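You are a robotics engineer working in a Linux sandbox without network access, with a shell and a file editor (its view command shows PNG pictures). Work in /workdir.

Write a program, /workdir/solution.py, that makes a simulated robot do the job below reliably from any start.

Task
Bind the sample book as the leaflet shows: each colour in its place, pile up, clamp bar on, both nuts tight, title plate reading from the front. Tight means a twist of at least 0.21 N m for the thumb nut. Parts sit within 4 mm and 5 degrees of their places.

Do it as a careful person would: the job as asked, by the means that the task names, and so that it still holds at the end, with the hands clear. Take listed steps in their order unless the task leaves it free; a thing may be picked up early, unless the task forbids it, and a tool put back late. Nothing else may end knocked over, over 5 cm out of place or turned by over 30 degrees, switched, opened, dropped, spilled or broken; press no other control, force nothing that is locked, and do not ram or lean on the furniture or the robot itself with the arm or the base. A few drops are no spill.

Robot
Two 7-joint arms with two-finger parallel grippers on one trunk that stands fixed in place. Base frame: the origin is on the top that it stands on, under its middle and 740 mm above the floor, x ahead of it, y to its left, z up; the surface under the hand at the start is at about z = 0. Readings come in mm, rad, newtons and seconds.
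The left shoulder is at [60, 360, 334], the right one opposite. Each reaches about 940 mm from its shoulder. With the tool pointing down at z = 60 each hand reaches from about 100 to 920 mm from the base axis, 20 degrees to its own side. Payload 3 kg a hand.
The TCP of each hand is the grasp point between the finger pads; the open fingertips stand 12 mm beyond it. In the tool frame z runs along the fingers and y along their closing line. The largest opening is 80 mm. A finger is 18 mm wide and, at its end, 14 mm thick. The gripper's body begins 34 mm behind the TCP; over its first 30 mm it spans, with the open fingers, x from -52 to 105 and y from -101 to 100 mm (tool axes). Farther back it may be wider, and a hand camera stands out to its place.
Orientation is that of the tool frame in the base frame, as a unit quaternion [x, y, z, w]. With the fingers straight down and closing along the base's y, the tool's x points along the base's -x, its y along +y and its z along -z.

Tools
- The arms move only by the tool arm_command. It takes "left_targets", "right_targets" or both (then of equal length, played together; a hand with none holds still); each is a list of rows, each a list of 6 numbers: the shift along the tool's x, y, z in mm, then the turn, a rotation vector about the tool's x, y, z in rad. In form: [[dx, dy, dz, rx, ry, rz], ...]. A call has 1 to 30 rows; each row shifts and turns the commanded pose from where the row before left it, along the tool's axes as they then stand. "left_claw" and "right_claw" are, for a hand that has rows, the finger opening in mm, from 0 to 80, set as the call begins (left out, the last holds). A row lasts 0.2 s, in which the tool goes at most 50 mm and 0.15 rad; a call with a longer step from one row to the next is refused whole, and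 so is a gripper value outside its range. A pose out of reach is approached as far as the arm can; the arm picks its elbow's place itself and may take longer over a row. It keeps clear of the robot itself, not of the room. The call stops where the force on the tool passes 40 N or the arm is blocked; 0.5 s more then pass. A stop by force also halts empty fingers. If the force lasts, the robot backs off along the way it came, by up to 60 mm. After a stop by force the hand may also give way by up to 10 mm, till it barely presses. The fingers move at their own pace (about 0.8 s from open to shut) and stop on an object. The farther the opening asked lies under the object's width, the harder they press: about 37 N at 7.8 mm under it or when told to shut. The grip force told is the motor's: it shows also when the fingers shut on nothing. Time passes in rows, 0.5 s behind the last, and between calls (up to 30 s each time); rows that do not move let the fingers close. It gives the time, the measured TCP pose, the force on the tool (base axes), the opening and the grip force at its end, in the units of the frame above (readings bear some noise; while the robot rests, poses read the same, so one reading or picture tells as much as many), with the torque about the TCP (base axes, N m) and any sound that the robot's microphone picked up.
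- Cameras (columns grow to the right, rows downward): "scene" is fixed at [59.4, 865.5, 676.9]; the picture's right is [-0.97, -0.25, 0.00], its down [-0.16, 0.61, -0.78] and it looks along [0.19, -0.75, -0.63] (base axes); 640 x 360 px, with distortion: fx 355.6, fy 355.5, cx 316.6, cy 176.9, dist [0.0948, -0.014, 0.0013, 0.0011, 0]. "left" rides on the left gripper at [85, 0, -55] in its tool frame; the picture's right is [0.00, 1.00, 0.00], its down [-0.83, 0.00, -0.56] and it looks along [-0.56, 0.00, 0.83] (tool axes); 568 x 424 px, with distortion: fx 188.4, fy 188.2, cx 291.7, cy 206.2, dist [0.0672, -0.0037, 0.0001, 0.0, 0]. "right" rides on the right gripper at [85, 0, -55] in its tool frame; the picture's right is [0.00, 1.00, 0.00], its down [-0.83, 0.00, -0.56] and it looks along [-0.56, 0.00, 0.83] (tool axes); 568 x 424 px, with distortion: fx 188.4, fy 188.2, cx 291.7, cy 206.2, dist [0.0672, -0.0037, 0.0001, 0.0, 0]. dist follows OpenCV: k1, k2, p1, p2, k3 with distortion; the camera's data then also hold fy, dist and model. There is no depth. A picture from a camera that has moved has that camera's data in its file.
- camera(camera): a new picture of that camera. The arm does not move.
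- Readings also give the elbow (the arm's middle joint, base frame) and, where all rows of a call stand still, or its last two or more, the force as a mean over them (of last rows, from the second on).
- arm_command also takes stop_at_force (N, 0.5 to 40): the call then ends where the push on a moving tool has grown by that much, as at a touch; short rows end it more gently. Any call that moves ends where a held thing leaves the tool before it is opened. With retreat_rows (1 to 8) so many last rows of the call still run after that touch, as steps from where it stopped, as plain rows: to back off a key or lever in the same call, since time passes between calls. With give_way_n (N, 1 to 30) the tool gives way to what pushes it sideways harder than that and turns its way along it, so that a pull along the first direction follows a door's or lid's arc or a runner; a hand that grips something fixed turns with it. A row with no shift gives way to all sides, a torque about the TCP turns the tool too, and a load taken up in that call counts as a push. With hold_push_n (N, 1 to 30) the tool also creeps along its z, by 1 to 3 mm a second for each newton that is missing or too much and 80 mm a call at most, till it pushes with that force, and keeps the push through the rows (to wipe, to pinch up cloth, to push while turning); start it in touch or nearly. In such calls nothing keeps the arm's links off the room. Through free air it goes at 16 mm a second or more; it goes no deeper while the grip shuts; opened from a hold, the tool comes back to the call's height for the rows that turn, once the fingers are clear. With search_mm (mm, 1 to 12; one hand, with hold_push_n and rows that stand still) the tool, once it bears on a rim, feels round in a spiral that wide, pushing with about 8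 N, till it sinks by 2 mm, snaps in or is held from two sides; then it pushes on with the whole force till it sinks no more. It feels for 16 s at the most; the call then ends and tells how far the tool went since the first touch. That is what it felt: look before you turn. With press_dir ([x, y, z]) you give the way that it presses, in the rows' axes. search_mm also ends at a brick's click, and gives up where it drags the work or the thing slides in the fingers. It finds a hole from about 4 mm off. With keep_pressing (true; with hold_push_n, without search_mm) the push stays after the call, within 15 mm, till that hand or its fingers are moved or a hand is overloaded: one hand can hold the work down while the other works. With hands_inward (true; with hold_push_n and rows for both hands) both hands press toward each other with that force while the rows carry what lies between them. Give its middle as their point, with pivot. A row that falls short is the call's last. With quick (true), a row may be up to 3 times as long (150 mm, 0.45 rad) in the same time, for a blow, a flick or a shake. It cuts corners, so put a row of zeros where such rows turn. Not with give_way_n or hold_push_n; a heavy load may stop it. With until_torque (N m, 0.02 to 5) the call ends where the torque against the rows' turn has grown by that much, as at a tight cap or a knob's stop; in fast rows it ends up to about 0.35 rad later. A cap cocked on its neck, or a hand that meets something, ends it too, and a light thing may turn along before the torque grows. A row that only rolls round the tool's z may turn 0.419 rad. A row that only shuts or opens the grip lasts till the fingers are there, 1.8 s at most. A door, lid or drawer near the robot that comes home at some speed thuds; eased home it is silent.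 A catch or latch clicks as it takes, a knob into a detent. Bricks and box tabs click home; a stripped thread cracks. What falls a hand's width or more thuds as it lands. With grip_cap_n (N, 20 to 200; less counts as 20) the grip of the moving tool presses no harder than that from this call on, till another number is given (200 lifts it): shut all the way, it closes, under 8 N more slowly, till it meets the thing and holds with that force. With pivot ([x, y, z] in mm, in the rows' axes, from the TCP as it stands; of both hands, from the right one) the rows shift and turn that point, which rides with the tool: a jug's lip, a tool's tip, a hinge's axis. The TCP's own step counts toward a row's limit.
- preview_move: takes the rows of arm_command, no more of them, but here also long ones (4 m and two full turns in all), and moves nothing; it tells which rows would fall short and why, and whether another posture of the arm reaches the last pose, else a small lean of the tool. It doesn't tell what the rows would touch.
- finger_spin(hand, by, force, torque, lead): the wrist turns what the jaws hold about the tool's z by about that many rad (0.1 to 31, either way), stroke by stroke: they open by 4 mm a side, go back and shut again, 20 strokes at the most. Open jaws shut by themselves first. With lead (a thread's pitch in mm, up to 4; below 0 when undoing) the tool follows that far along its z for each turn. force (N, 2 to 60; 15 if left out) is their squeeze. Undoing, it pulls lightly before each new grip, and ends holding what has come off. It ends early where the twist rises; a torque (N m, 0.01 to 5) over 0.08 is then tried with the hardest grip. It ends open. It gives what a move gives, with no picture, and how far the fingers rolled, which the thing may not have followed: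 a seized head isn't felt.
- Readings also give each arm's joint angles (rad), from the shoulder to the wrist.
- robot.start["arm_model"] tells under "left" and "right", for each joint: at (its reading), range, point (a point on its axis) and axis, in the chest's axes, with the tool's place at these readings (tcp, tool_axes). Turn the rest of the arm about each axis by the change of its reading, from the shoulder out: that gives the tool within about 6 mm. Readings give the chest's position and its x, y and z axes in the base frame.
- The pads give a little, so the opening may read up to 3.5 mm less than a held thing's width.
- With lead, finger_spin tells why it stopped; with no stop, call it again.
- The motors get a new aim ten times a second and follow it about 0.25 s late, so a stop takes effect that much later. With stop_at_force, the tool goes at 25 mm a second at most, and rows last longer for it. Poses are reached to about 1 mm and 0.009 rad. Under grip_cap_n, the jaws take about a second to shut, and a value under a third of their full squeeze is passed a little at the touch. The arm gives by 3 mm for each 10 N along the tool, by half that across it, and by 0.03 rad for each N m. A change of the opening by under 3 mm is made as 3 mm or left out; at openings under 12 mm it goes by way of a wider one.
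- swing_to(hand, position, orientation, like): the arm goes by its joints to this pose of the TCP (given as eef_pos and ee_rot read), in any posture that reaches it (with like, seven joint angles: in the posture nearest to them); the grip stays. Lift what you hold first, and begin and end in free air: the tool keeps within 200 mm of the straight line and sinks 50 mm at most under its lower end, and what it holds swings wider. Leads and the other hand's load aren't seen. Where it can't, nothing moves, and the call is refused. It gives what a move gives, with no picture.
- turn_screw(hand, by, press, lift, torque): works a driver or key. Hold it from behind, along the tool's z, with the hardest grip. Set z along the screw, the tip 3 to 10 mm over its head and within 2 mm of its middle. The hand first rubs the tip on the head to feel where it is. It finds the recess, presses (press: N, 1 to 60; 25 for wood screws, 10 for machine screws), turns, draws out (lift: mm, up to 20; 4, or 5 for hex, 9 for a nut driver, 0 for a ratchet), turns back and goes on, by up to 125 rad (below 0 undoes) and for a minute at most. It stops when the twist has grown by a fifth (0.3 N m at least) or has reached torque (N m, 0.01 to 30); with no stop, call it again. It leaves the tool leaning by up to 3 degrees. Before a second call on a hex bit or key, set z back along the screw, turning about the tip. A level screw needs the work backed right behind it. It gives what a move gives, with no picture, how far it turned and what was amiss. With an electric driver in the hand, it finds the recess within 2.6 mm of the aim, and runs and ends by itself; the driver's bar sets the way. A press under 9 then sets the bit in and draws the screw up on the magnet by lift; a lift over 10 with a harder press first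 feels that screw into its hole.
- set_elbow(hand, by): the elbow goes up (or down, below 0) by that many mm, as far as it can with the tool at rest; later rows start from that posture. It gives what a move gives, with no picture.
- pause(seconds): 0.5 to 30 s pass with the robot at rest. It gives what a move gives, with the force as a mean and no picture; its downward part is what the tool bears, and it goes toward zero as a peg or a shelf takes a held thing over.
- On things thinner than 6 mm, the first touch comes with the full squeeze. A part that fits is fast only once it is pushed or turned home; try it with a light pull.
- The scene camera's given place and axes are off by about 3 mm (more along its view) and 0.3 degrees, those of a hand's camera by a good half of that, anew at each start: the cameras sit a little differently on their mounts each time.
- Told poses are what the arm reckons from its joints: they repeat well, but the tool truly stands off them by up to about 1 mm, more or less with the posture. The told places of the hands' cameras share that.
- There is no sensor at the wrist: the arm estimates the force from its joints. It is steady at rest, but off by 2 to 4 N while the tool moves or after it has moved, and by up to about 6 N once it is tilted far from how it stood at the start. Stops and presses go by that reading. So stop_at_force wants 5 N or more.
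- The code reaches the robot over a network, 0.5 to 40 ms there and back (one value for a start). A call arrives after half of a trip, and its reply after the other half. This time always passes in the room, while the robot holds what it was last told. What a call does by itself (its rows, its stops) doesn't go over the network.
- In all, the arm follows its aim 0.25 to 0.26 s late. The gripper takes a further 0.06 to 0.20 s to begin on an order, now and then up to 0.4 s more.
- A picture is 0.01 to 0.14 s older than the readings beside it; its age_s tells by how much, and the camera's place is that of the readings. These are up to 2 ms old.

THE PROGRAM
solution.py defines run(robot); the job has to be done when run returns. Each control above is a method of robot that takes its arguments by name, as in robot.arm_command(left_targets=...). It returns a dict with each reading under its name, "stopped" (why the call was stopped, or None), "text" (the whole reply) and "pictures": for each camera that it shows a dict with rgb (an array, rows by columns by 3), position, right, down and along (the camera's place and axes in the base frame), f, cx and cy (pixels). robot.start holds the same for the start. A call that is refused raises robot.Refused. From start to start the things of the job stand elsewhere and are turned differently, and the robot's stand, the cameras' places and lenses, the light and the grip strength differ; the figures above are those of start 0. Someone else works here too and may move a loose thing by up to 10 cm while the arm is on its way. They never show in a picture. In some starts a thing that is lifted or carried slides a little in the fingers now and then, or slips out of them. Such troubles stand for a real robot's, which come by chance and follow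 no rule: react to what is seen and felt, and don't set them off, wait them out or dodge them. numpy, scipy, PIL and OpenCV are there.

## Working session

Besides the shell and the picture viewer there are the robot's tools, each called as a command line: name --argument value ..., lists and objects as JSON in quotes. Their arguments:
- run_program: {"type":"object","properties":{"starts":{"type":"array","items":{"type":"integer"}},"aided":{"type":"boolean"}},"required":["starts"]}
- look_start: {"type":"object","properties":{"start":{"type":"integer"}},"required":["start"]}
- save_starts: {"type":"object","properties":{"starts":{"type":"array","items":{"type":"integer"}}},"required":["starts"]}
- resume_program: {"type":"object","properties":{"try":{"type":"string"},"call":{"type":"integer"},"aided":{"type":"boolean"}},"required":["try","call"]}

Start 0 reads:
clock: 0.0
left_eef_pos: [690.3, 50.5, 295.0]
left_ee_rot: [-0.001, 1.0, 0.001, 0.001]
left_wrist_force: [0.0, 0.0, 0.0]
left_ft_torque: [0.0, 0.0, 0.0]
left_finger_gap: 80.1
left_grip_force: 0.0
left_joint angles: [0.426, 0.513, 0.04, 1.44, -0.023, 1.187, 0.471]
left_elbow: [265.0, 263.0, 569.0]
right_eef_pos: [420.6, -354.4, 273.0]
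right_ee_rot: [0.0, 1.0, 0.0, 0.0]
right_wrist_force: [0.0, 0.0, 0.0]
right_ft_torque: [0.0, 0.0, 0.0]
right_finger_gap: 80.1
right_grip_force: 0.0
right_joint angles: [-0.014, -0.508, 0.03, 2.737, 0.019, 0.913, 0.002]
right_elbow: [-21.0, -356.1, 650.0]
chest position: [-0.2, -0.1, 334.2]
chest axes: [[1.0, 0.0004, 0.0], [-0.0004, 1.0, 0.0], [0.0, 0.0, 1.0]]
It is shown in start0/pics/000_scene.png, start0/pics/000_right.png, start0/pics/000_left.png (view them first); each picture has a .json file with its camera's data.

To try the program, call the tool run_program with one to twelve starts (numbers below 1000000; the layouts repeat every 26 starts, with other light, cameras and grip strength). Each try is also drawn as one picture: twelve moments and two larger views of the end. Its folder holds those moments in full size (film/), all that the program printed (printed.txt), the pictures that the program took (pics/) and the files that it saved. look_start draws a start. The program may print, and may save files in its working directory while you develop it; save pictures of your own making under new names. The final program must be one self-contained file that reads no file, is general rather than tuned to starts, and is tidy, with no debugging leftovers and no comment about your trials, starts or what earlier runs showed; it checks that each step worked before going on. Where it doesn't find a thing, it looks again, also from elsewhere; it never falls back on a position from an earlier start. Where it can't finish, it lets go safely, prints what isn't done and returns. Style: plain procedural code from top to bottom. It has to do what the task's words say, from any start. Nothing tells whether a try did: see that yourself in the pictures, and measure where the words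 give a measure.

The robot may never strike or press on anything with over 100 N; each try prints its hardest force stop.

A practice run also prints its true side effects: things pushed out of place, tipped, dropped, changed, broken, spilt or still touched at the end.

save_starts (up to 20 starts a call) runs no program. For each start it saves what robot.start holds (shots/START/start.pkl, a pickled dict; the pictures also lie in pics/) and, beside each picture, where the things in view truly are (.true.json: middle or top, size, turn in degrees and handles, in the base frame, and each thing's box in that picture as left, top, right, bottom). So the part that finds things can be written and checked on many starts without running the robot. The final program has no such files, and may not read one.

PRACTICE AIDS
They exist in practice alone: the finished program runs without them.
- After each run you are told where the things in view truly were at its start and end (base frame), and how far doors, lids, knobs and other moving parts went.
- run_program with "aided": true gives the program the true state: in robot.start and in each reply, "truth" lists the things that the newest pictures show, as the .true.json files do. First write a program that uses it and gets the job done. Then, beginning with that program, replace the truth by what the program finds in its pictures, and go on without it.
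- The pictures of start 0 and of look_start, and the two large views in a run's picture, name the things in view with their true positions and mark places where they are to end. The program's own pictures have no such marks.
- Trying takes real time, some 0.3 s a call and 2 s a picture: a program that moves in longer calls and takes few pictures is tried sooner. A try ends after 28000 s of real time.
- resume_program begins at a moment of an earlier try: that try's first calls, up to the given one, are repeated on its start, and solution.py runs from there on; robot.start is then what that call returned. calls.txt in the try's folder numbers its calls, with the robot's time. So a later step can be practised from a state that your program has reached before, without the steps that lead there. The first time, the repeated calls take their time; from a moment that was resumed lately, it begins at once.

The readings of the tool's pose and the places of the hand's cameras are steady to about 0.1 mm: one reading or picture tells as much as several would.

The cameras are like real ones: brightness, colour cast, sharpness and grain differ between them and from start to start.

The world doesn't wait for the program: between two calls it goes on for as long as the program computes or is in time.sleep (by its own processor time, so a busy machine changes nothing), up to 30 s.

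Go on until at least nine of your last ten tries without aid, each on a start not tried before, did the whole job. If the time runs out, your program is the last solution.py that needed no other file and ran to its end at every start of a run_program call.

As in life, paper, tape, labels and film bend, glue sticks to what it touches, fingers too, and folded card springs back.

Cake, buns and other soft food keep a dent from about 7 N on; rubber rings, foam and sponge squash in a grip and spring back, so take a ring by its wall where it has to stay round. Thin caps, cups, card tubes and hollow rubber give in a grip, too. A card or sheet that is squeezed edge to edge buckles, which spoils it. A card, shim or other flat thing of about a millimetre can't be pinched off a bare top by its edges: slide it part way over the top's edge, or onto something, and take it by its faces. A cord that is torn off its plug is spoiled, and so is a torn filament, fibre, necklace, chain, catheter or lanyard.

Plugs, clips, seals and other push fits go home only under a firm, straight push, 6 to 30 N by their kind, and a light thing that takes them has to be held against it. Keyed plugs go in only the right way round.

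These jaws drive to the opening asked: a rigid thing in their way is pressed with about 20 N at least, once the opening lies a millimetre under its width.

```bash
cd /workdir; ls -laR . | head -60; cat start0/pics/*.json; nproc; free -g; python3 -c "import cv2, scipy, numpy; print(cv2.__version__, scipy.__version__, numpy.__version__)"
```

```text
.:
total 16
drwxr-xr-x  4 agent agent 4096 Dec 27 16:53 .
drwxr-xr-x 22 root  root  4096 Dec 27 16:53 ..
drwxr-xr-x  2 agent agent 4096 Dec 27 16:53 pics
drwxr-xr-x  3 agent agent 4096 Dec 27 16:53 start0

./pics:
total 8
drwxr-xr-x 2 agent agent 4096 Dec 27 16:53 .
drwxr-xr-x 4 agent agent 4096 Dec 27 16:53 ..

./start0:
total 12
drwxr-xr-x 3 agent agent 4096 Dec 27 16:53 .
drwxr-xr-x 4 agent agent 4096 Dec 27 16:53 ..
drwxr-xr-x 2 agent agent 4096 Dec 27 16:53 pics

./start0/pics:
total 964
drwxr-xr-x 2 agent agent   4096 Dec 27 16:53 .
drwxr-xr-x 3 agent agent   4096 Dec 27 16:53 ..
-rw-r--r-- 1 agent agent    264 Jan  1  1970 000_left.json
-rw-r--r-- 1 agent agent 326784 Jan  1  1970 000_left.png
-rw-r--r-- 1 agent agent    269 Jan  1  1970 000_right.json
-rw-r--r-- 1 agent agent 331749 Jan  1  1970 000_right.png
-rw-r--r-- 1 agent agent    270 Jan  1  1970 000_scene.json
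-rw-r--r-- 1 agent agent 305413 Jan  1  1970 000_scene.png
{"position": [604.6, 50.6, 350.0], "right": [-0.0026, 1.0, 0.0023], "down": [0.8258, 0.0008, 0.564], "along": [0.564, 0.0034, -0.8258], "f": 188.4, "cx": 291.7, "cy": 206.2, "fy": 188.2, "dist": [0.0672, -0.0037, 0.0001, 0.0, 0], "model": "radial", "age_s": 0.037}{"position": [335.2, -354.2, 328.0], "right": [-0.0002, 1.0, 0.0013], "down": [0.8268, -0.0005, 0.5625], "along": [0.5625, 0.0012, -0.8268], "f": 188.4, "cx": 291.7, "cy": 206.2, "fy": 188.2, "dist": [0.0672, -0.0037, 0.0001, 0.0, 0], "model": "radial", "age_s": 0.027}{"position": [59.4, 865.5, 676.9], "right": [-0.9683, -0.2499, 0.0], "down": [-0.1567, 0.6071, -0.779], "along": [0.1946, -0.7543, -0.627], "f": 355.6, "cx": 316.6, "cy": 176.9, "fy": 355.5, "dist": [0.0948, -0.014, 0.0013, 0.0011, 0], "model": "radial", "age_s": 0.107}2
               total        used        free      shared  buff/cache   available
Mem:               3           0           3           0           0           3
Swap:              0           0           0
4.12.0 1.16.1 2.3.5
```

View /workdir/start0/pics/000_scene.png

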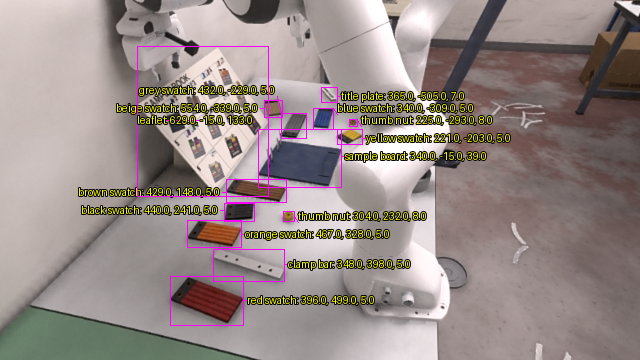

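View /workdir/start0/pics/000_right.png

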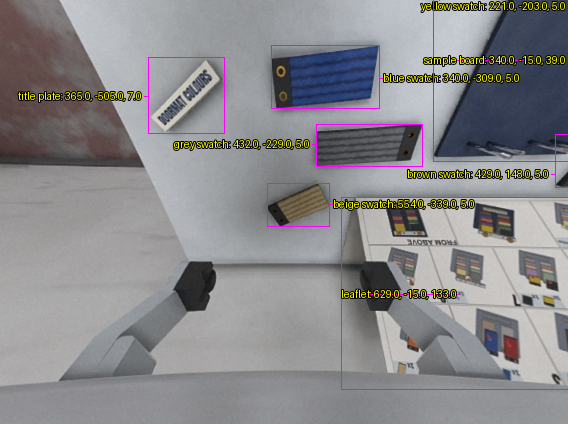

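View /workdir/start0/pics/000_left.png

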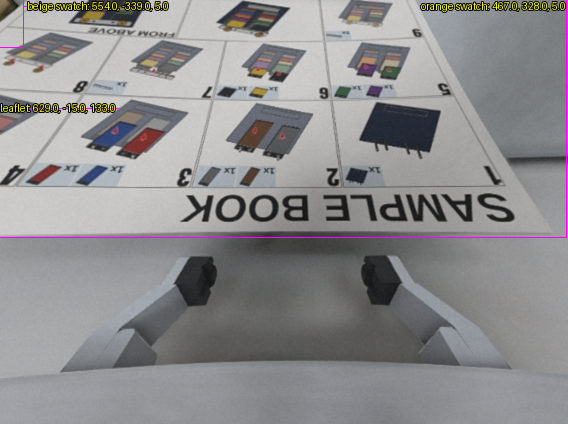

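save_starts --starts '[0,1,2,3,4,5,6,7,8,9,10,11,12]'

```text
shots/0: start.pkl, pics/000_scene.true.json, pics/000_right.true.json, pics/000_left.true.json
shots/1: start.pkl, pics/000_scene.true.json, pics/000_right.true.json, pics/000_left.true.json
shots/2: start.pkl, pics/000_scene.true.json, pics/000_right.true.json, pics/000_left.true.json
shots/3: start.pkl, pics/000_scene.true.json, pics/000_right.true.json, pics/000_left.true.json
shots/4: start.pkl, pics/000_scene.true.json, pics/000_right.true.json, pics/000_left.true.json
shots/5: start.pkl, pics/000_scene.true.json, pics/000_right.true.json, pics/000_left.true.json
shots/6: start.pkl, pics/000_scene.true.json, pics/000_right.true.json, pics/000_left.true.json
shots/7: start.pkl, pics/000_scene.true.json, pics/000_right.true.json, pics/000_left.true.json
shots/8: start.pkl, pics/000_scene.true.json, pics/000_right.true.json, pics/000_left.true.json
shots/9: start.pkl, pics/000_scene.true.json, pics/000_right.true.json, pics/000_left.true.json
shots/10: start.pkl, pics/000_scene.true.json, pics/000_right.true.json, pics/000_left.true.json
shots/11: start.pkl, pics/000_scene.true.json, pics/000_right.true.json, pics/000_left.true.json
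shots/12: start.pkl, pics/000_scene.true.json, pics/000_right.true.json, pics/000_left.true.json
```

look_start --start 1

```text
clock: 0.0
left_eef_pos: [597.5, 246.4, 237.6]
left_ee_rot: [0.0, 1.0, 0.0, 0.0]
left_wrist_force: [0.0, 0.0, 0.0]
left_ft_torque: [0.0, 0.0, 0.0]
left_finger_gap: 80.0
left_grip_force: 0.0
left_joint angles: [0.138, 0.12, 0.072, 2.176, -0.012, 0.845, 0.216]
left_elbow: [178.1, 338.1, 638.0]
right_eef_pos: [599.7, -260.3, 325.0]
right_ee_rot: [0.0, 1.0, 0.0, -0.001]
right_wrist_force: [0.0, 0.0, 0.0]
right_ft_torque: [0.0, 0.0, 0.0]
right_finger_gap: 80.0
right_grip_force: 0.0
right_joint angles: [0.099, 0.012, 0.084, 2.073, -0.002, 1.058, 0.185]
right_elbow: [144.9, -345.1, 649.0]
chest position: [0.0, -0.1, 334.0]
chest axes: [[1.0, 0.0, 0.0], [0.0, 1.0, 0.0], [0.0, 0.0, 1.0]]
pictures: runs/002_start1/pics/000_scene.png, runs/002_start1/pics/000_right.png, runs/002_start1/pics/000_left.png
```

save_starts --starts '[13,14,15,16,17,18,19,20,21,22,23,24,25]'

```text
shots/13: start.pkl, pics/000_scene.true.json, pics/000_right.true.json, pics/000_left.true.json
shots/14: start.pkl, pics/000_scene.true.json, pics/000_right.true.json, pics/000_left.true.json
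shots/15: start.pkl, pics/000_scene.true.json, pics/000_right.true.json, pics/000_left.true.json
shots/16: start.pkl, pics/000_scene.true.json, pics/000_right.true.json, pics/000_left.true.json
shots/17: start.pkl, pics/000_scene.true.json, pics/000_right.true.json, pics/000_left.true.json
shots/18: start.pkl, pics/000_scene.true.json, pics/000_right.true.json, pics/000_left.true.json
shots/19: start.pkl, pics/000_scene.true.json, pics/000_right.true.json, pics/000_left.true.json
shots/20: start.pkl, pics/000_scene.true.json, pics/000_right.true.json, pics/000_left.true.json
shots/21: start.pkl, pics/000_scene.true.json, pics/000_right.true.json, pics/000_left.true.json
shots/22: start.pkl, pics/000_scene.true.json, pics/000_right.true.json, pics/000_left.true.json
shots/23: start.pkl, pics/000_scene.true.json, pics/000_right.true.json, pics/000_left.true.json
shots/24: start.pkl, pics/000_scene.true.json, pics/000_right.true.json, pics/000_left.true.json
shots/25: start.pkl, pics/000_scene.true.json, pics/000_right.true.json, pics/000_left.true.json
```

```bash
cd /workdir; ls shots/0 shots/0/pics; cat shots/0/pics/000_scene.true.json; echo; python3 -c "
import pickle
d=pickle.load(open('shots/0/start.pkl','rb'))
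for k,v in d.items():
    if k=='pictures':
        for c,p in v.items(): print(c,{a:(b.shape if a=='rgb' else b) for a,b in p.items()})
    else: print(k,':',v)
"
```

```text
shots/0:
pics
start.pkl

shots/0/pics:
000_left.json
000_left.png
000_left.true.json
000_right.json
000_right.png
000_right.true.json
000_scene.json
000_scene.png
000_scene.true.json
{"time_s": 0.0, "things": [{"name": "grey swatch", "centre": [432.0, -229.0, 5.0], "size": [56.0, 160.0, 9.0], "yaw": 3.0, "tilt": 0, "foot_top_z": [0.0, 9.0], "box": [281, 113, 306, 138]}, {"name": "brown swatch", "centre": [429.0, 148.0, 5.0], "size": [56.0, 160.0, 9.0], "yaw": -90.0, "tilt": 0, "foot_top_z": [0.0, 9.0], "box": [226, 179, 286, 202]}, {"name": "red swatch", "centre": [396.0, 499.0, 5.0], "size": [56.0, 138.0, 9.0], "yaw": -98.0, "tilt": 0, "foot_top_z": [0.0, 9.0], "box": [170, 276, 243, 325]}, {"name": "blue swatch", "centre": [340.0, -309.0, 5.0], "size": [56.0, 138.0, 9.0], "yaw": -175.0, "tilt": 0, "foot_top_z": [0.0, 9.0], "box": [313, 108, 333, 129]}, {"name": "beige swatch", "centre": [554.0, -339.0, 5.0], "size": [56.0, 116.0, 9.0], "yaw": -152.0, "tilt": 0, "foot_top_z": [0.0, 9.0], "box": [264, 100, 282, 117]}, {"name": "orange swatch", "centre": [467.0, 328.0, 5.0], "size": [56.0, 116.0, 9.0], "yaw": -89.0, "tilt": 0, "foot_top_z": [0.0, 9.0], "box": [187, 220, 241, 247]}, {"name": "black swatch", "centre": [440.0, 241.0, 5.0], "size": [56.0, 72.0, 9.0], "yaw": -71.0, "tilt": 0, "foot_top_z": [0.0, 9.0], "box": [224, 203, 254, 221]}, {"name": "yellow swatch", "centre": [221.0, -203.0, 5.0], "size": [56.0, 72.0, 9.0], "yaw": -34.0, "tilt": 0, "foot_top_z": [0.0, 9.0], "box": [337, 129, 362, 144]}, {"name": "clamp bar", "centre": [348.0, 398.0, 5.0], "size": [170.0, 24.0, 10.0], "yaw": -6.0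, "tilt": 0, "foot_top_z": [0.0, 10.0], "box": [213, 249, 284, 281]}, {"name": "title plate", "centre": [365.0, -505.0, 7.0], "size": [120.0, 24.0, 13.0], "yaw": 125.0, "tilt": 0, "foot_top_z": [0.0, 13.0], "box": [321, 87, 337, 102]}, {"name": "thumb nut", "centre": [304.0, 232.0, 8.0], "size": [28.0, 28.0, 15.0], "yaw": 94.0, "tilt": 0, "foot_top_z": [0.0, 15.0], "box": [283, 211, 294, 221]}, {"name": "thumb nut", "centre": [225.0, -293.0, 8.0], "size": [28.0, 28.0, 15.0], "yaw": 59.0, "tilt": 0, "foot_top_z": [0.0, 15.0], "box": [349, 119, 357, 126]}, {"name": "leaflet", "centre": [629.0, -15.0, 133.0], "size": [420.0, 193.0, 265.0], "yaw": -90.0, "tilt": 0, "foot_top_z": [0.0, 265.0], "box": [137, 46, 268, 196]}, {"name": "sample board", "centre": [340.0, -15.0, 39.0], "size": [190.0, 220.0, 79.0], "yaw": -90.0, "tilt": 0, "foot_top_z": [0.0, 79.0], "box": [258, 129, 341, 187]}]}
stopped : None
text : clock: 0.0
left_eef_pos: [690.3, 50.5, 295.0]
left_ee_rot: [-0.001, 1.0, 0.001, 0.001]
left_wrist_force: [0.0, 0.0, 0.0]
left_ft_torque: [0.0, 0.0, 0.0]
left_finger_gap: 80.1
left_grip_force: 0.0
left_joint angles: [0.426, 0.513, 0.04, 1.44, -0.023, 1.187, 0.471]
left_elbow: [265.0, 263.0, 569.0]
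right_eef_pos: [420.6, -354.4, 273.0]
right_ee_rot: [0.0, 1.0, 0.0, 0.0]
right_wrist_force: [0.0, 0.0, 0.0]
right_ft_torque: [0.0, 0.0, 0.0]
right_finger_gap: 80.1
right_grip_force: 0.0
right_joint angles: [-0.014, -0.508, 0.03, 2.737, 0.019, 0.913, 0.002]
right_elbow: [-21.0, -356.1, 650.0]
chest position: [-0.2, -0.1, 334.2]
chest axes: [[1.0, 0.0004, 0.0], [-0.0004, 1.0, 0.0], [0.0, 0.0, 1.0]]
clock : 0.0
left_eef_pos : [690.3, 50.5, 295.0]
left_ee_rot : [-0.001, 1.0, 0.001, 0.001]
left_wrist_force : [0.0, 0.0, 0.0]
left_ft_torque : [0.0, 0.0, 0.0]
left_finger_gap : 80.1
left_grip_force : 0.0
left_joint angles : [0.426, 0.513, 0.04, 1.44, -0.023, 1.187, 0.471]
left_elbow : [265.0, 263.0, 569.0]
right_eef_pos : [420.6, -354.4, 273.0]
right_ee_rot : [0.0, 1.0, 0.0, 0.0]
right_wrist_force : [0.0, 0.0, 0.0]
right_ft_torque : [0.0, 0.0, 0.0]
right_finger_gap : 80.1
right_grip_force : 0.0
right_joint angles : [-0.014, -0.508, 0.03, 2.737, 0.019, 0.913, 0.002]
right_elbow : [-21.0, -356.1, 650.0]
chest position : [-0.2, -0.1, 334.2]
chest axes : [[1.0, 0.0004, 0.0], [-0.0004, 1.0, 0.0], [0.0, 0.0, 1.0]]
scene {'position': array([ 59.4, 865.5, 676.9]), 'right': array([-0.9683, -0.2499,  0.    ]), 'down': array([-0.1567,  0.6071, -0.779 ]), 'along': array([ 0.1946, -0.7543, -0.627 ]), 'f': 355.6, 'cx': 316.6, 'cy': 176.9, 'fy': 355.5, 'dist': array([ 0.0948, -0.014 ,  0.0013,  0.0011,  0.    ]), 'model': 'radial', 'age_s': 0.107, 'rgb': (360, 640, 3)}
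right {'position': array([ 335.2, -354.2,  328. ]), 'right': array([-2.0e-04,  1.0e+00,  1.3e-03]), 'down': array([ 8.268e-01, -5.000e-04,  5.625e-01]), 'along': array([ 0.5625,  0.0012, -0.8268]), 'f': 188.4, 'cx': 291.7, 'cy': 206.2, 'fy': 188.2, 'dist': array([ 0.0672, -0.0037,  0.0001,  0.    ,  0.    ]), 'model': 'radial', 'age_s': 0.027, 'rgb': (424, 568, 3)}
left {'position': array([604.6,  50.6, 350. ]), 'right': array([-0.0026,  1.    ,  0.0023]), 'down': array([8.258e-01, 8.000e-04, 5.640e-01]), 'along': array([ 0.564 ,  0.0034, -0.8258]), 'f': 188.4, 'cx': 291.7, 'cy': 206.2, 'fy': 188.2, 'dist': array([ 0.0672, -0.0037,  0.0001,  0.    ,  0.    ]), 'model': 'radial', 'age_s': 0.037, 'rgb': (424, 568, 3)}
arm_model : {'left': {'at': [0.42621, 0.5133, 0.03962, 1.44025, -0.02269, 1.18752, 0.47089], 'range': [[-2.86234, 2.86234], [-1.72788, 1.72788], [-2.86234, 2.86234], [0.10472, 3.03687], [-2.86234, 2.86234], [-0.57596, 3.12414], [-3.64774, 2.07694]], 'point': [[60.0, 360.0, 0.0], [60.0, 360.0, 0.0], [201.3, 295.8, 275.3], [265.3, 263.2, 234.8], [611.5, 90.0, 168.0], [611.5, 90.0, 168.0], [690.1, 50.3, 61.1]], 'axis': [[0.0, 0.0, -1.0], [0.4134, 0.9106, 0.0], [-0.4472, 0.203, -0.8711], [0.4445, 0.8956, -0.0195], [-0.8278, 0.419, 0.3732], [0.4521, 0.892, 0.0015], [-0.0015, -0.0009, 1.0]], 'slides': [False, False, False, False, False, False, False], 'tcp': [690.3, 50.4, -38.9], 'tool_axes': [[-1.0, -0.0018, -0.0015], [-0.0018, 1.0, 0.0009], [0.0015, 0.0009, -1.0]]}, 'right': {'at': [-0.01396, -0.50737, 0.02985, 2.73737, 0.01868, 0.91193, 0.00122], 'range': [[-2.86234, 2.86234], [-1.72788, 1.72788], [-2.86234, 2.86234], [0.10472, 3.03687], [-2.86234, 2.86234], [-0.57596, 3.12414], [-3.64774, 2.07694]], 'point': [[60.0, -360.0, 0.0], [60.0, -360.0, 0.0], [-93.5, -357.8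, 276.2], [-21.4, -356.4, 316.3], [332.6, -354.6, 146.3], [332.6, -354.6, 146.3], [420.6, -354.5, 39.2]], 'axis': [[0.0, 0.0, 1.0], [0.014, 0.9999, 0.0], [-0.4859, 0.0068, 0.874], [-0.0121, 0.9998, -0.0145], [0.7904, 0.0007, -0.6126], [-0.0007, 1.0, 0.0002], [-0.0005, 0.0002, -1.0]], 'slides': [False, False, False, False, False, False, False], 'tcp': [420.5, -354.5, -60.8], 'tool_axes': [[-1.0, 0.0005, 0.0005], [0.0005, 1.0, 0.0002], [-0.0005, 0.0002, -1.0]]}}
```

View /workdir/runs/002_start1/pics/000_scene.png

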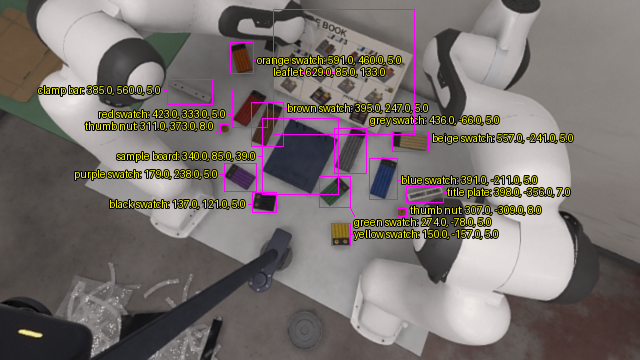

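```bash
cd /workdir; mkdir -p dev; cat > dev/tab.py <<'E'
import json,pickle,numpy as np
for s in range(26):
    d=pickle.load(open(f'shots/{s}/start.pkl','rb'))
    T={}
    for c in ['scene','left','right']:
        for t in json.load(open(f'shots/{s}/pics/000_{c}.true.json'))['things']:
            T[(t['name'],tuple(t['centre']))]=t
    print('START',s,'L',d['left_eef_pos'],'R',d['right_eef_pos'],'cam',d['pictures']['scene']['position'],d['pictures']['scene']['f'],d['pictures']['left']['f'],d['pictures']['left']['rgb'].shape, d['pictures']['scene']['rgb'].shape,d['chest position'], d['arm_model']['left']['point'][0])
    print('   ','; '.join(f"{k[0].replace(' swatch','')}{'' if 'swatch' not in k[0] else int(t['size'][1])} {int(k[1][0])},{int(k[1][1])} y{int(t['yaw'])}" for k,t in sorted(T.items())))
E
python3 dev/tab.py
python3 - <<'E'
import cv2,numpy as np
for j,rng in enumerate([range(0,9),range(9,18),range(18,26)]):
    ims=[cv2.resize(cv2.imread(f'/workdir/shots/{s}/pics/000_scene.png'),(640,360)) for s in rng]
    while len(ims)<9: ims.append(ims[0]*0)
    cv2.imwrite(f'/workdir/dev/m{j}.png',np.vstack([np.hstack(ims[i*3:i*3+3]) for i in range(3)]))
E
```

```text
START 0 L [690.3, 50.5, 295.0] R [420.6, -354.4, 273.0] cam [ 59.4 865.5 676.9] 355.6 188.4 (424, 568, 3) (360, 640, 3) [-0.2, -0.1, 334.2] [60.0, 360.0, 0.0]
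    beige116 554,-339 y-152; black72 440,241 y-71; blue138 340,-309 y-175; brown160 429,148 y-90; clamp bar 348,398 y-6; grey160 432,-229 y3; leaflet 629,-15 y-90; orange116 467,328 y-89; red138 396,499 y-98; sample board 340,-15 y-90; thumb nut 225,-293 y59; thumb nut 304,232 y94; title plate 365,-505 y125; yellow72 221,-203 y-34
START 1 L [597.5, 246.4, 237.6] R [599.7, -260.3, 325.0] cam [   5.4 -139.5 1139. ] 338.3 188.4 (424, 568, 3) (360, 640, 3) [0.0, -0.1, 334.0] [60.0, 360.0, 0.0]
    beige116 557,-241 y16; black72 137,121 y17; blue138 391,-211 y-86; brown160 395,247 y-85; clamp bar 385,560 y-89; green94 274,-78 y-112; grey160 436,-66 y-88; leaflet 629,85 y-90; orange116 591,460 y-47; purple94 179,238 y-6; red138 423,333 y-94; sample board 340,85 y-90; thumb nut 307,-309 y15; thumb nut 311,373 y156; title plate 398,-356 y-50; yellow72 150,-157 y118
START 2 L [467.4, 425.2, 339.7] R [556.6, -128.1, 287.9] cam [  33.5  110.7 1142.4] 478.9 188.4 (424, 568, 3) (360, 640, 3) [-0.1, 0.0, 334.1] [60.0, 360.0, 0.0]
    beige116 566,-93 y-93; black72 113,161 y-65; blue138 397,-72 y-86; brown160 419,344 y-85; clamp bar 298,702 y170; green94 306,-169 y126; grey160 415,18 y-97; leaflet 623,175 y-90; orange116 444,574 y-138; purple94 201,450 y85; red138 425,447 y-70; sample board 340,185 y-90; thumb nut 198,551 y-95; thumb nut 292,-51 y-77; title plate 319,-273 y172; yellow72 178,-7 y-64
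START 3 L [656.3, 25.4, 282.1] R [462.8, -317.8, 245.9] cam [ -16.7  -68.4 1115.6] 390.3 188.4 (424, 568, 3) (360, 640, 3) [-0.0, 0.0, 333.9] [60.0, 360.0, 0.0]
    beige116 202,-447 y-116; black72 271,143 y-53; blue138 429,-356 y4; brown160 417,129 y-90; clamp bar 270,419 y-140; green94 129,-65 y-113; grey160 432,-171 y-82; leaflet 629,-15 y-90; orange116 420,414 y31; purple94 152,192 y-115; red138 427,224 y-70; sample board 340,-15 y-90; thumb nut 242,308 y144; thumb nut 286,-304 y116; title plate 372,-464 y176; yellow72 250,-211 y93
START 4 L [640.7, -17.6, 276.9] R [463.4, -434.2, 299.2] cam [-504.1  816.8 1058. ] 478.9 188.4 (424, 568, 3) (360, 640, 3) [0.0, 0.1, 334.1] [60.0, 360.0, 0.0]
    beige116 259,-493 y-79; black72 163,164 y28; blue138 426,-272 y-89; brown160 415,146 y-87; clamp bar 428,490 y-179; green94 47,-184 y69; grey160 370,-178 y-82; leaflet 629,-15 y-90; orange116 481,391 y-167; purple94 368,391 y-164; red138 510,256 y-91; sample board 340,-15 y-90; thumb nut 280,-270 y-21; title plate 432,-535 y-121; yellow72 472,-417 y20
START 5 L [617.4, 164.2, 247.2] R [604.4, -254.8, 346.8] cam [ -669.3 -2520.2   925.1] 478.9 188.4 (424, 568, 3) (360, 640, 3) [0.1, 0.1, 334.0] [60.0, 360.0, 0.0]
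    beige116 592,-255 y-107; black72 133,184 y-158; blue138 339,-225 y-75; brown160 403,205 y-95; green94 214,-121 y-93; grey160 381,-119 y-81; leaflet 626,33 y-90; red138 459,302 y-86; sample board 340,35 y-90; title plate 262,-374 y179
START 6 L [515.3, 217.3, 249.6] R [613.5, -240.8, 284.4] cam [  -7.2  -60.6 1202.4] 346.6 188.4 (424, 568, 3) (360, 640, 3) [-0.1, -0.1, 334.0] [60.0, 360.0, 0.0]
    beige116 610,-245 y-71; black72 130,33 y5; blue138 387,-176 y-105; brown160 398,240 y-92; clamp bar 342,514 y-1; green94 86,-183 y-86; grey160 431,-79 y-86; leaflet 629,85 y-90; orange116 624,476 y-105; purple94 135,234 y-176; red138 450,366 y-109; sample board 340,85 y-90; thumb nut 337,415 y148; thumb nut 361,-279 y18; title plate 352,-404 y-78; yellow72 237,-91 y-15
START 7 L [607.1, 101.9, 346.3] R [505.0, -367.9, 304.2] cam [  47.3   28.  1207.3] 431.4 188.4 (424, 568, 3) (360, 640, 3) [0.0, -0.0, 333.9] [60.0, 360.0, 0.0]
    beige116 627,-410 y-87; black72 135,14 y18; blue138 392,-322 y-83; brown160 416,141 y-79; clamp bar 335,427 y0; green94 186,-223 y123; grey160 385,-210 y-106; leaflet 629,-15 y-90; orange116 371,503 y104; purple94 92,160 y25; red138 470,278 y-115; sample board 340,-15 y-90; thumb nut 307,-440 y-108; thumb nut 353,343 y85; title plate 404,-530 y-2; yellow72 171,-99 y-179
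START 8 L [516.1, 463.2, 327.0] R [625.4, 29.8, 332.9] cam [  27.1  -77.7 1145.6] 332.6 188.4 (424, 568, 3) (360, 640, 3) [0.0, -0.0, 334.2] [60.0, 360.0, 0.0]
    beige116 475,-218 y-7; black72 79,231 y-153; blue138 342,-65 y93; brown160 350,342 y-96; clamp bar 333,555 y-93; green94 165,-132 y6; grey160 414,23 y-87; leaflet 629,185 y-90; orange116 536,580 y1; purple94 242,496 y12; red138 441,428 y-89; thumb nut 243,677 y130; thumb nut 278,-247 y164; yellow72 142,62 y77
START 9 L [622.3, 219.4, 308.0] R [489.4, -279.6, 272.8] cam [-323.8 1699.   756.3] 478.9 188.4 (424, 568, 3) (360, 640, 3) [-0.0, 0.2, 334.1] [60.0, 360.0, 0.0]
    beige116 563,-321 y5; black72 293,477 y117; blue138 424,-170 y-92; brown160 404,248 y-100; clamp bar 274,582 y172; green94 179,-224 y60; grey160 430,-87 y-87; leaflet 629,85 y-90; orange116 469,461 y-62; purple94 198,341 y-23; red138 438,342 y-85; sample board 340,85 y-90; thumb nut 276,305 y-172; thumb nut 385,-235 y0; title plate 304,-346 y-68; yellow72 287,-125 y-177
START 10 L [577.5, -48.5, 335.2] R [455.6, -512.5, 347.1] cam [ -40.   -82.1 1201.7] 415.4 188.4 (424, 568, 3) (360, 640, 3) [-0.0, -0.1, 334.0] [60.0, 360.0, 0.0]
    beige116 542,-425 y22; black72 197,142 y74; blue138 403,-355 y-136; brown160 426,130 y-86; clamp bar 228,486 y-151; green94 275,-497 y-64; grey160 375,-191 y-89; leaflet 625,-29 y-90; orange116 563,412 y65; purple94 266,237 y-87; red138 422,295 y-81; sample board 340,-15 y-90; thumb nut 147,-207 y111; thumb nut 302,311 y-5; title plate 246,-383 y5; yellow72 132,-52 y53
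START 11 L [568.1, 71.4, 274.1] R [482.6, -379.0, 276.4] cam [ -63.8  -72.7 1163.7] 425.3 188.4 (424, 568, 3) (360, 640, 3) [-0.0, -0.1, 334.0] [60.0, 360.0, 0.0]
    beige116 519,-315 y-42; black72 106,39 y-69; blue138 334,-228 y-96; brown160 353,194 y-97; clamp bar 342,516 y-85; green94 194,-265 y156; grey160 371,-118 y-93; leaflet 575,40 y-90; orange116 483,466 y-101; purple94 109,175 y-138; red138 382,299 y-76; sample board 290,35 y-90; thumb nut 342,-304 y139; thumb nut 349,382 y103; title plate 218,-439 y-124; yellow72 125,-116 y-79
START 12 L [539.1, -2.2, 287.6] R [458.3, -480.0, 311.6] cam [ -292.6 -1108.5   980.9] 478.9 188.4 (424, 568, 3) (360, 640, 3) [0.1, 0.1, 334.1] [60.0, 360.0, 0.0]
    beige116 357,-602 y99; blue138 358,-311 y-82; brown160 402,92 y-100; clamp bar 361,448 y-32; green94 208,-304 y49; grey160 360,-215 y-96; leaflet 629,-65 y-90; orange116 451,297 y86; purple94 139,43 y-133; red138 438,190 y-90; sample board 340,-65 y-90; thumb nut 363,-384 y-73; title plate 414,-486 y176; yellow72 224,-494 y44
START 13 L [551.6, -94.0, 312.2] R [432.3, -495.8, 287.9] cam [-597.7 -999.1  726.5] 478.9 188.4 (424, 568, 3) (360, 640, 3) [-0.2, 0.0, 333.9] [60.0, 360.0, 0.0]
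    beige116 510,-545 y-62; black72 222,61 y69; blue138 551,-378 y88; brown160 395,62 y-88; clamp bar 315,335 y49; green94 251,-314 y-48; grey160 432,-283 y-85; leaflet 629,-115 y-90; orange116 498,264 y74; red138 394,153 y-90; sample board 340,-115 y-90; thumb nut 272,-429 y163; thumb nut 292,146 y12; title plate 393,-446 y-99; yellow72 306,-506 y12
START 14 L [592.7, -105.2, 299.7] R [393.2, -545.3, 277.6] cam [ -48.9  -45.7 1198.5] 396.8 188.4 (424, 568, 3) (360, 640, 3) [-0.1, 0.0, 334.1] [60.0, 360.0, 0.0]
    beige116 483,-412 y107; black72 213,29 y-88; blue138 332,-370 y-85; brown160 429,35 y-89; green94 92,-149 y48; grey160 407,-276 y-95; leaflet 629,-115 y-90; orange116 536,229 y-72; purple94 325,141 y-179; red138 442,125 y-85; sample board 340,-115 y-90; thumb nut 248,165 y-87; title plate 435,-548 y19; yellow72 188,-280 y-64
START 15 L [567.4, 230.8, 344.4] R [524.7, -243.3, 310.0] cam [-439.7 1310.5 1345.4] 478.9 188.4 (424, 568, 3) (360, 640, 3) [0.0, 0.0, 333.9] [60.0, 360.0, 0.0]
    beige116 601,-316 y-122; black72 127,145 y125; blue138 436,-169 y-87; brown160 331,282 y-83; clamp bar 350,510 y0; green94 200,-246 y-89; grey160 396,-80 y-99; leaflet 623,43 y-91; orange116 544,496 y20; purple94 539,315 y-83; red138 317,586 y98; sample board 340,85 y-90; thumb nut 265,410 y51; title plate 246,-379 y-73; yellow72 131,-39 y87
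START 16 L [569.9, 294.9, 322.7] R [571.8, -211.3, 269.9] cam [ -75.9 -127.  1157.5] 386.5 188.4 (424, 568, 3) (360, 640, 3) [-0.0, 0.1, 334.0] [60.0, 360.0, 0.0]
    beige116 519,-326 y-109; black72 265,246 y66; blue138 425,-164 y-87; brown160 432,259 y-88; clamp bar 359,549 y26; green94 150,95 y38; grey160 380,-80 y-95; leaflet 629,85 y-90; orange116 360,432 y-99; purple94 196,481 y93; red138 397,342 y-82; sample board 340,85 y-90; thumb nut 262,380 y-148; thumb nut 386,-234 y-30; title plate 338,-353 y-73; yellow72 194,-272 y13
START 17 L [590.7, 320.0, 241.1] R [553.6, -244.9, 255.4] cam [-290.6 1391.4  504.6] 478.9 188.4 (424, 568, 3) (360, 640, 3) [-0.1, 0.1, 334.0] [60.0, 360.0, 0.0]
    beige116 563,-260 y136; black72 223,274 y-154; blue138 426,-134 y-90; brown160 395,232 y-96; clamp bar 374,612 y2; green94 107,-177 y-20; grey160 385,-56 y-90; leaflet 621,88 y-90; orange116 225,443 y82; purple94 558,442 y116; red138 412,341 y92; sample board 340,85 y-90; thumb nut 379,438 y-105; title plate 383,-358 y-9
START 18 L [548.9, 409.2, 304.5] R [663.7, -84.9, 278.6] cam [  59.  -163.2 1108.9] 290.3 188.4 (424, 568, 3) (360, 640, 3) [-0.0, -0.1, 334.0] [60.0, 360.0, 0.0]
    black72 145,190 y147; blue138 418,-66 y-92; brown160 399,345 y-85; clamp bar 347,633 y-11; green94 123,-161 y127; grey160 428,24 y-79; leaflet 629,185 y-90; orange116 490,535 y-88; purple94 157,486 y177; red138 441,435 y-97; sample board 340,185 y-90; thumb nut 350,529 y-46; thumb nut 370,-134 y92; title plate 270,-330 y-28; yellow72 143,-24 y-165
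START 19 L [551.7, -93.5, 341.0] R [336.0, -507.5, 300.4] cam [ -45.9   13.4 1087.2] 478.9 188.4 (424, 568, 3) (360, 640, 3) [0.1, 0.0, 334.1] [60.0, 360.0, 0.0]
    beige116 486,-462 y85; black72 137,16 y124; blue138 460,-363 y-94; brown160 371,54 y-91; clamp bar 335,391 y-178; green94 241,-379 y-91; grey160 367,-286 y-89; leaflet 624,-105 y-90; orange116 571,218 y-8; purple94 157,-125 y-26; red138 315,144 y94; sample board 340,-115 y-90; thumb nut 247,-454 y66; thumb nut 277,275 y-100; title plate 224,-539 y32; yellow72 347,-494 y28
START 20 L [578.7, 182.1, 289.9] R [460.6, -257.5, 317.3] cam [-145.8 -112.  1197.6] 432.6 188.4 (424, 568, 3) (360, 640, 3) [0.1, -0.1, 333.9] [60.0, 360.0, 0.0]
    beige116 559,-413 y135; black72 209,235 y20; blue138 477,-278 y-91; brown160 382,148 y-86; clamp bar 381,476 y66; green94 142,-193 y120; grey160 430,-169 y-85; leaflet 629,-15 y-90; orange116 392,340 y-83; purple94 90,222 y-168; red138 518,251 y-83; sample board 340,-15 y-90; thumb nut 291,383 y-175; thumb nut 426,-403 y-120; title plate 356,-322 y104; yellow72 150,45 y-109
START 21 L [565.4, 333.5, 270.1] R [613.0, -164.1, 258.9] cam [  27.9   44.7 1205.5] 428.4 188.4 (424, 568, 3) (360, 640, 3) [0.1, -0.1, 334.0] [60.0, 360.0, 0.0]
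    beige116 450,-294 y107; black72 324,528 y-60; blue138 635,-148 y-124; brown160 385,347 y-96; clamp bar 397,723 y-97; green94 220,-171 y-163; grey160 386,-10 y-61; leaflet 629,185 y-90; orange116 456,545 y-59; purple94 230,385 y-163; red138 438,440 y-90; sample board 340,185 y-90; thumb nut 316,-119 y-141; title plate 375,-201 y-6; yellow72 172,29 y-23
START 22 L [636.3, 266.0, 255.5] R [522.6, -164.6, 278.4] cam [ -74.5 -130.4 1185.6] 416.6 188.4 (424, 568, 3) (360, 640, 3) [0.0, -0.1, 334.2] [60.0, 360.0, 0.0]
    beige116 344,-359 y-109; black72 151,176 y-79; blue138 378,-138 y-89; brown160 427,247 y-87; clamp bar 336,487 y2; green94 210,-242 y62; grey160 371,-64 y-90; leaflet 625,69 y-90; orange116 484,530 y173; purple94 350,605 y-131; red138 420,353 y69; sample board 340,85 y-90; thumb nut 247,335 y-169; thumb nut 272,-124 y-176; title plate 467,-384 y-60; yellow72 106,57 y-155
START 23 L [632.9, 226.1, 241.7] R [492.7, -203.3, 291.9] cam [-99.   15.6 893. ] 255.4 188.4 (424, 568, 3) (360, 640, 3) [-0.2, -0.2, 334.2] [60.0, 360.0, 0.0]
    beige116 454,-427 y57; black72 89,138 y-160; blue138 546,-197 y-83; brown160 375,249 y101; clamp bar 370,584 y-64; green94 213,-297 y117; grey160 412,-81 y-102; leaflet 625,76 y-90; orange116 644,451 y-132; red138 401,357 y-78; sample board 340,85 y-90; thumb nut 284,402 y-124; thumb nut 378,-250 y-126; title plate 362,-334 y5; yellow72 116,-48 y100
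START 24 L [500.4, 251.5, 273.4] R [550.5, -198.9, 261.0] cam [  31.4    6.1 1243. ] 366.2 188.4 (424, 568, 3) (360, 640, 3) [0.0, 0.1, 334.1] [60.0, 360.0, 0.0]
    beige116 595,-332 y-4; black72 303,247 y-5; blue138 444,-174 y-102; brown160 433,229 y-92; clamp bar 242,539 y-20; green94 105,-218 y-170; grey160 430,-67 y-91; leaflet 629,85 y-90; orange116 406,449 y-98; purple94 193,329 y-103; red138 536,362 y88; sample board 340,85 y-90; thumb nut 303,415 y148; thumb nut 390,-283 y-156; title plate 254,-373 y-32; yellow72 164,-32 y82
START 25 L [500.5, 442.4, 333.3] R [525.0, -44.8, 317.6] cam [  21.  1138.9  733.9] 392.3 188.4 (424, 568, 3) (360, 640, 3) [-0.0, -0.0, 334.2] [60.0, 360.0, 0.0]
    beige116 561,-245 y79; black72 195,353 y-78; blue138 463,-129 y81; brown160 401,407 y-87; clamp bar 451,708 y-165; green94 155,-86 y-67; grey160 413,27 y-80; leaflet 629,185 y-90; orange116 441,601 y98; purple94 148,479 y16; red138 618,482 y-71; sample board 340,185 y-90; thumb nut 287,585 y150; thumb nut 338,-77 y70; title plate 290,-208 y-58
```

View /workdir/dev/m0.png

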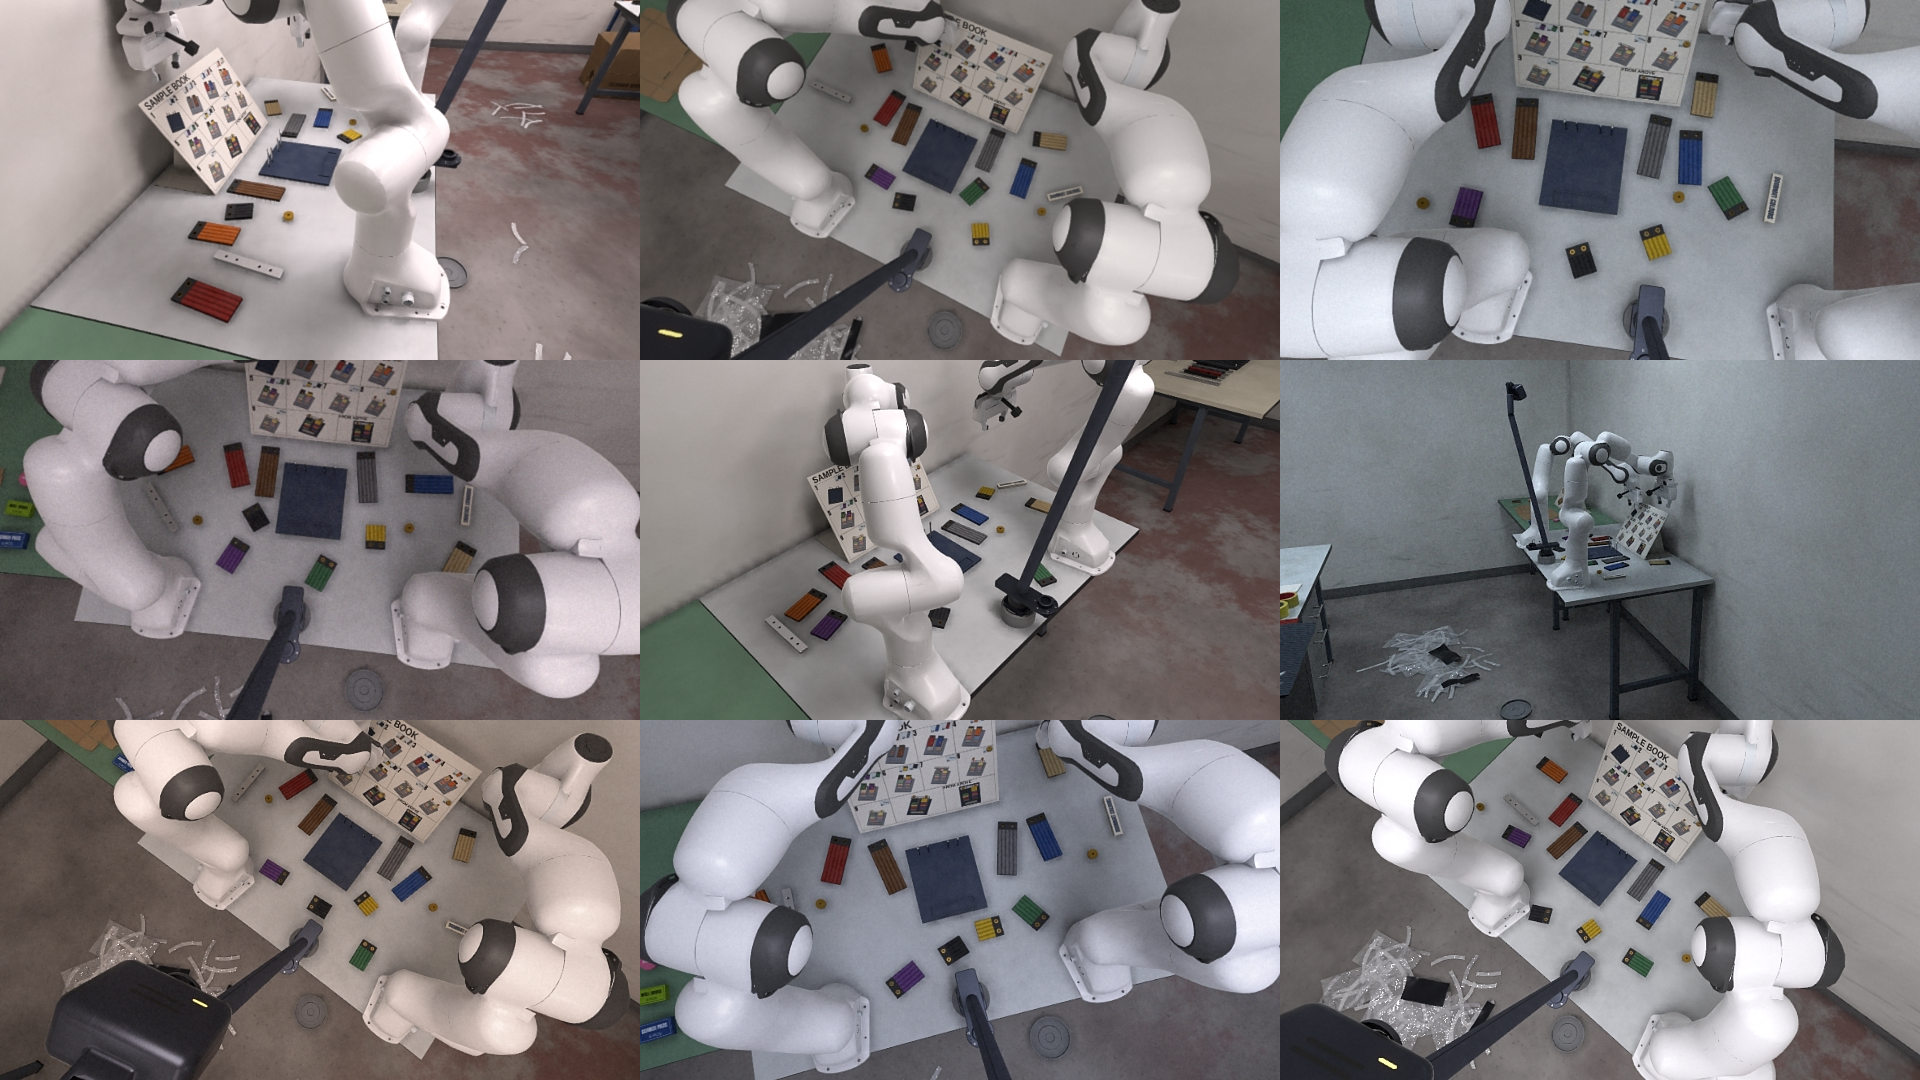

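View /workdir/dev/m1.png

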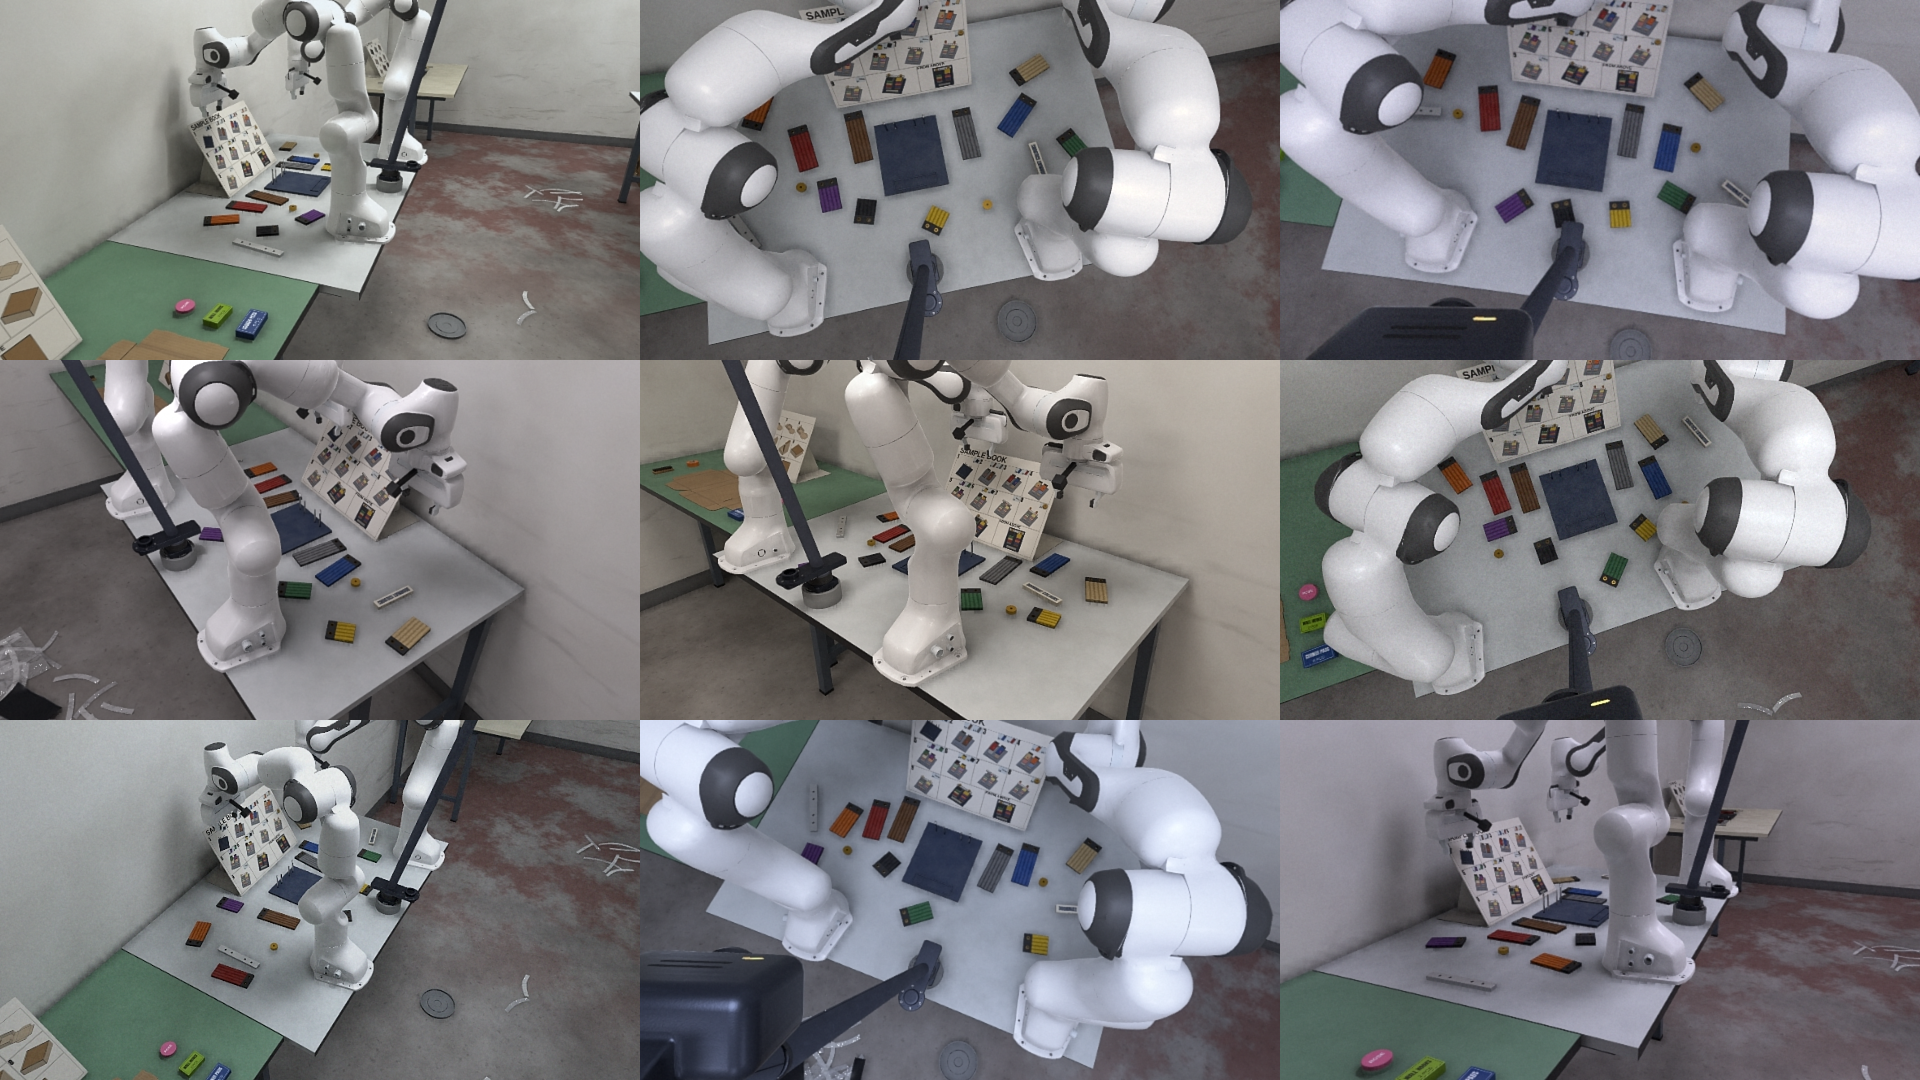

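```bash
cd /workdir; python3 - <<'E'
import cv2,numpy as np
ims=[cv2.imread(f'/workdir/shots/{s}/pics/000_left.png') for s in [1,3,4,10,12,13,14,19,23]]
cv2.imwrite(f'/workdir/dev/l0.png',np.vstack([np.hstack(ims[i*3:i*3+3]) for i in range(3)]))
E
```

```text
(no output)
```

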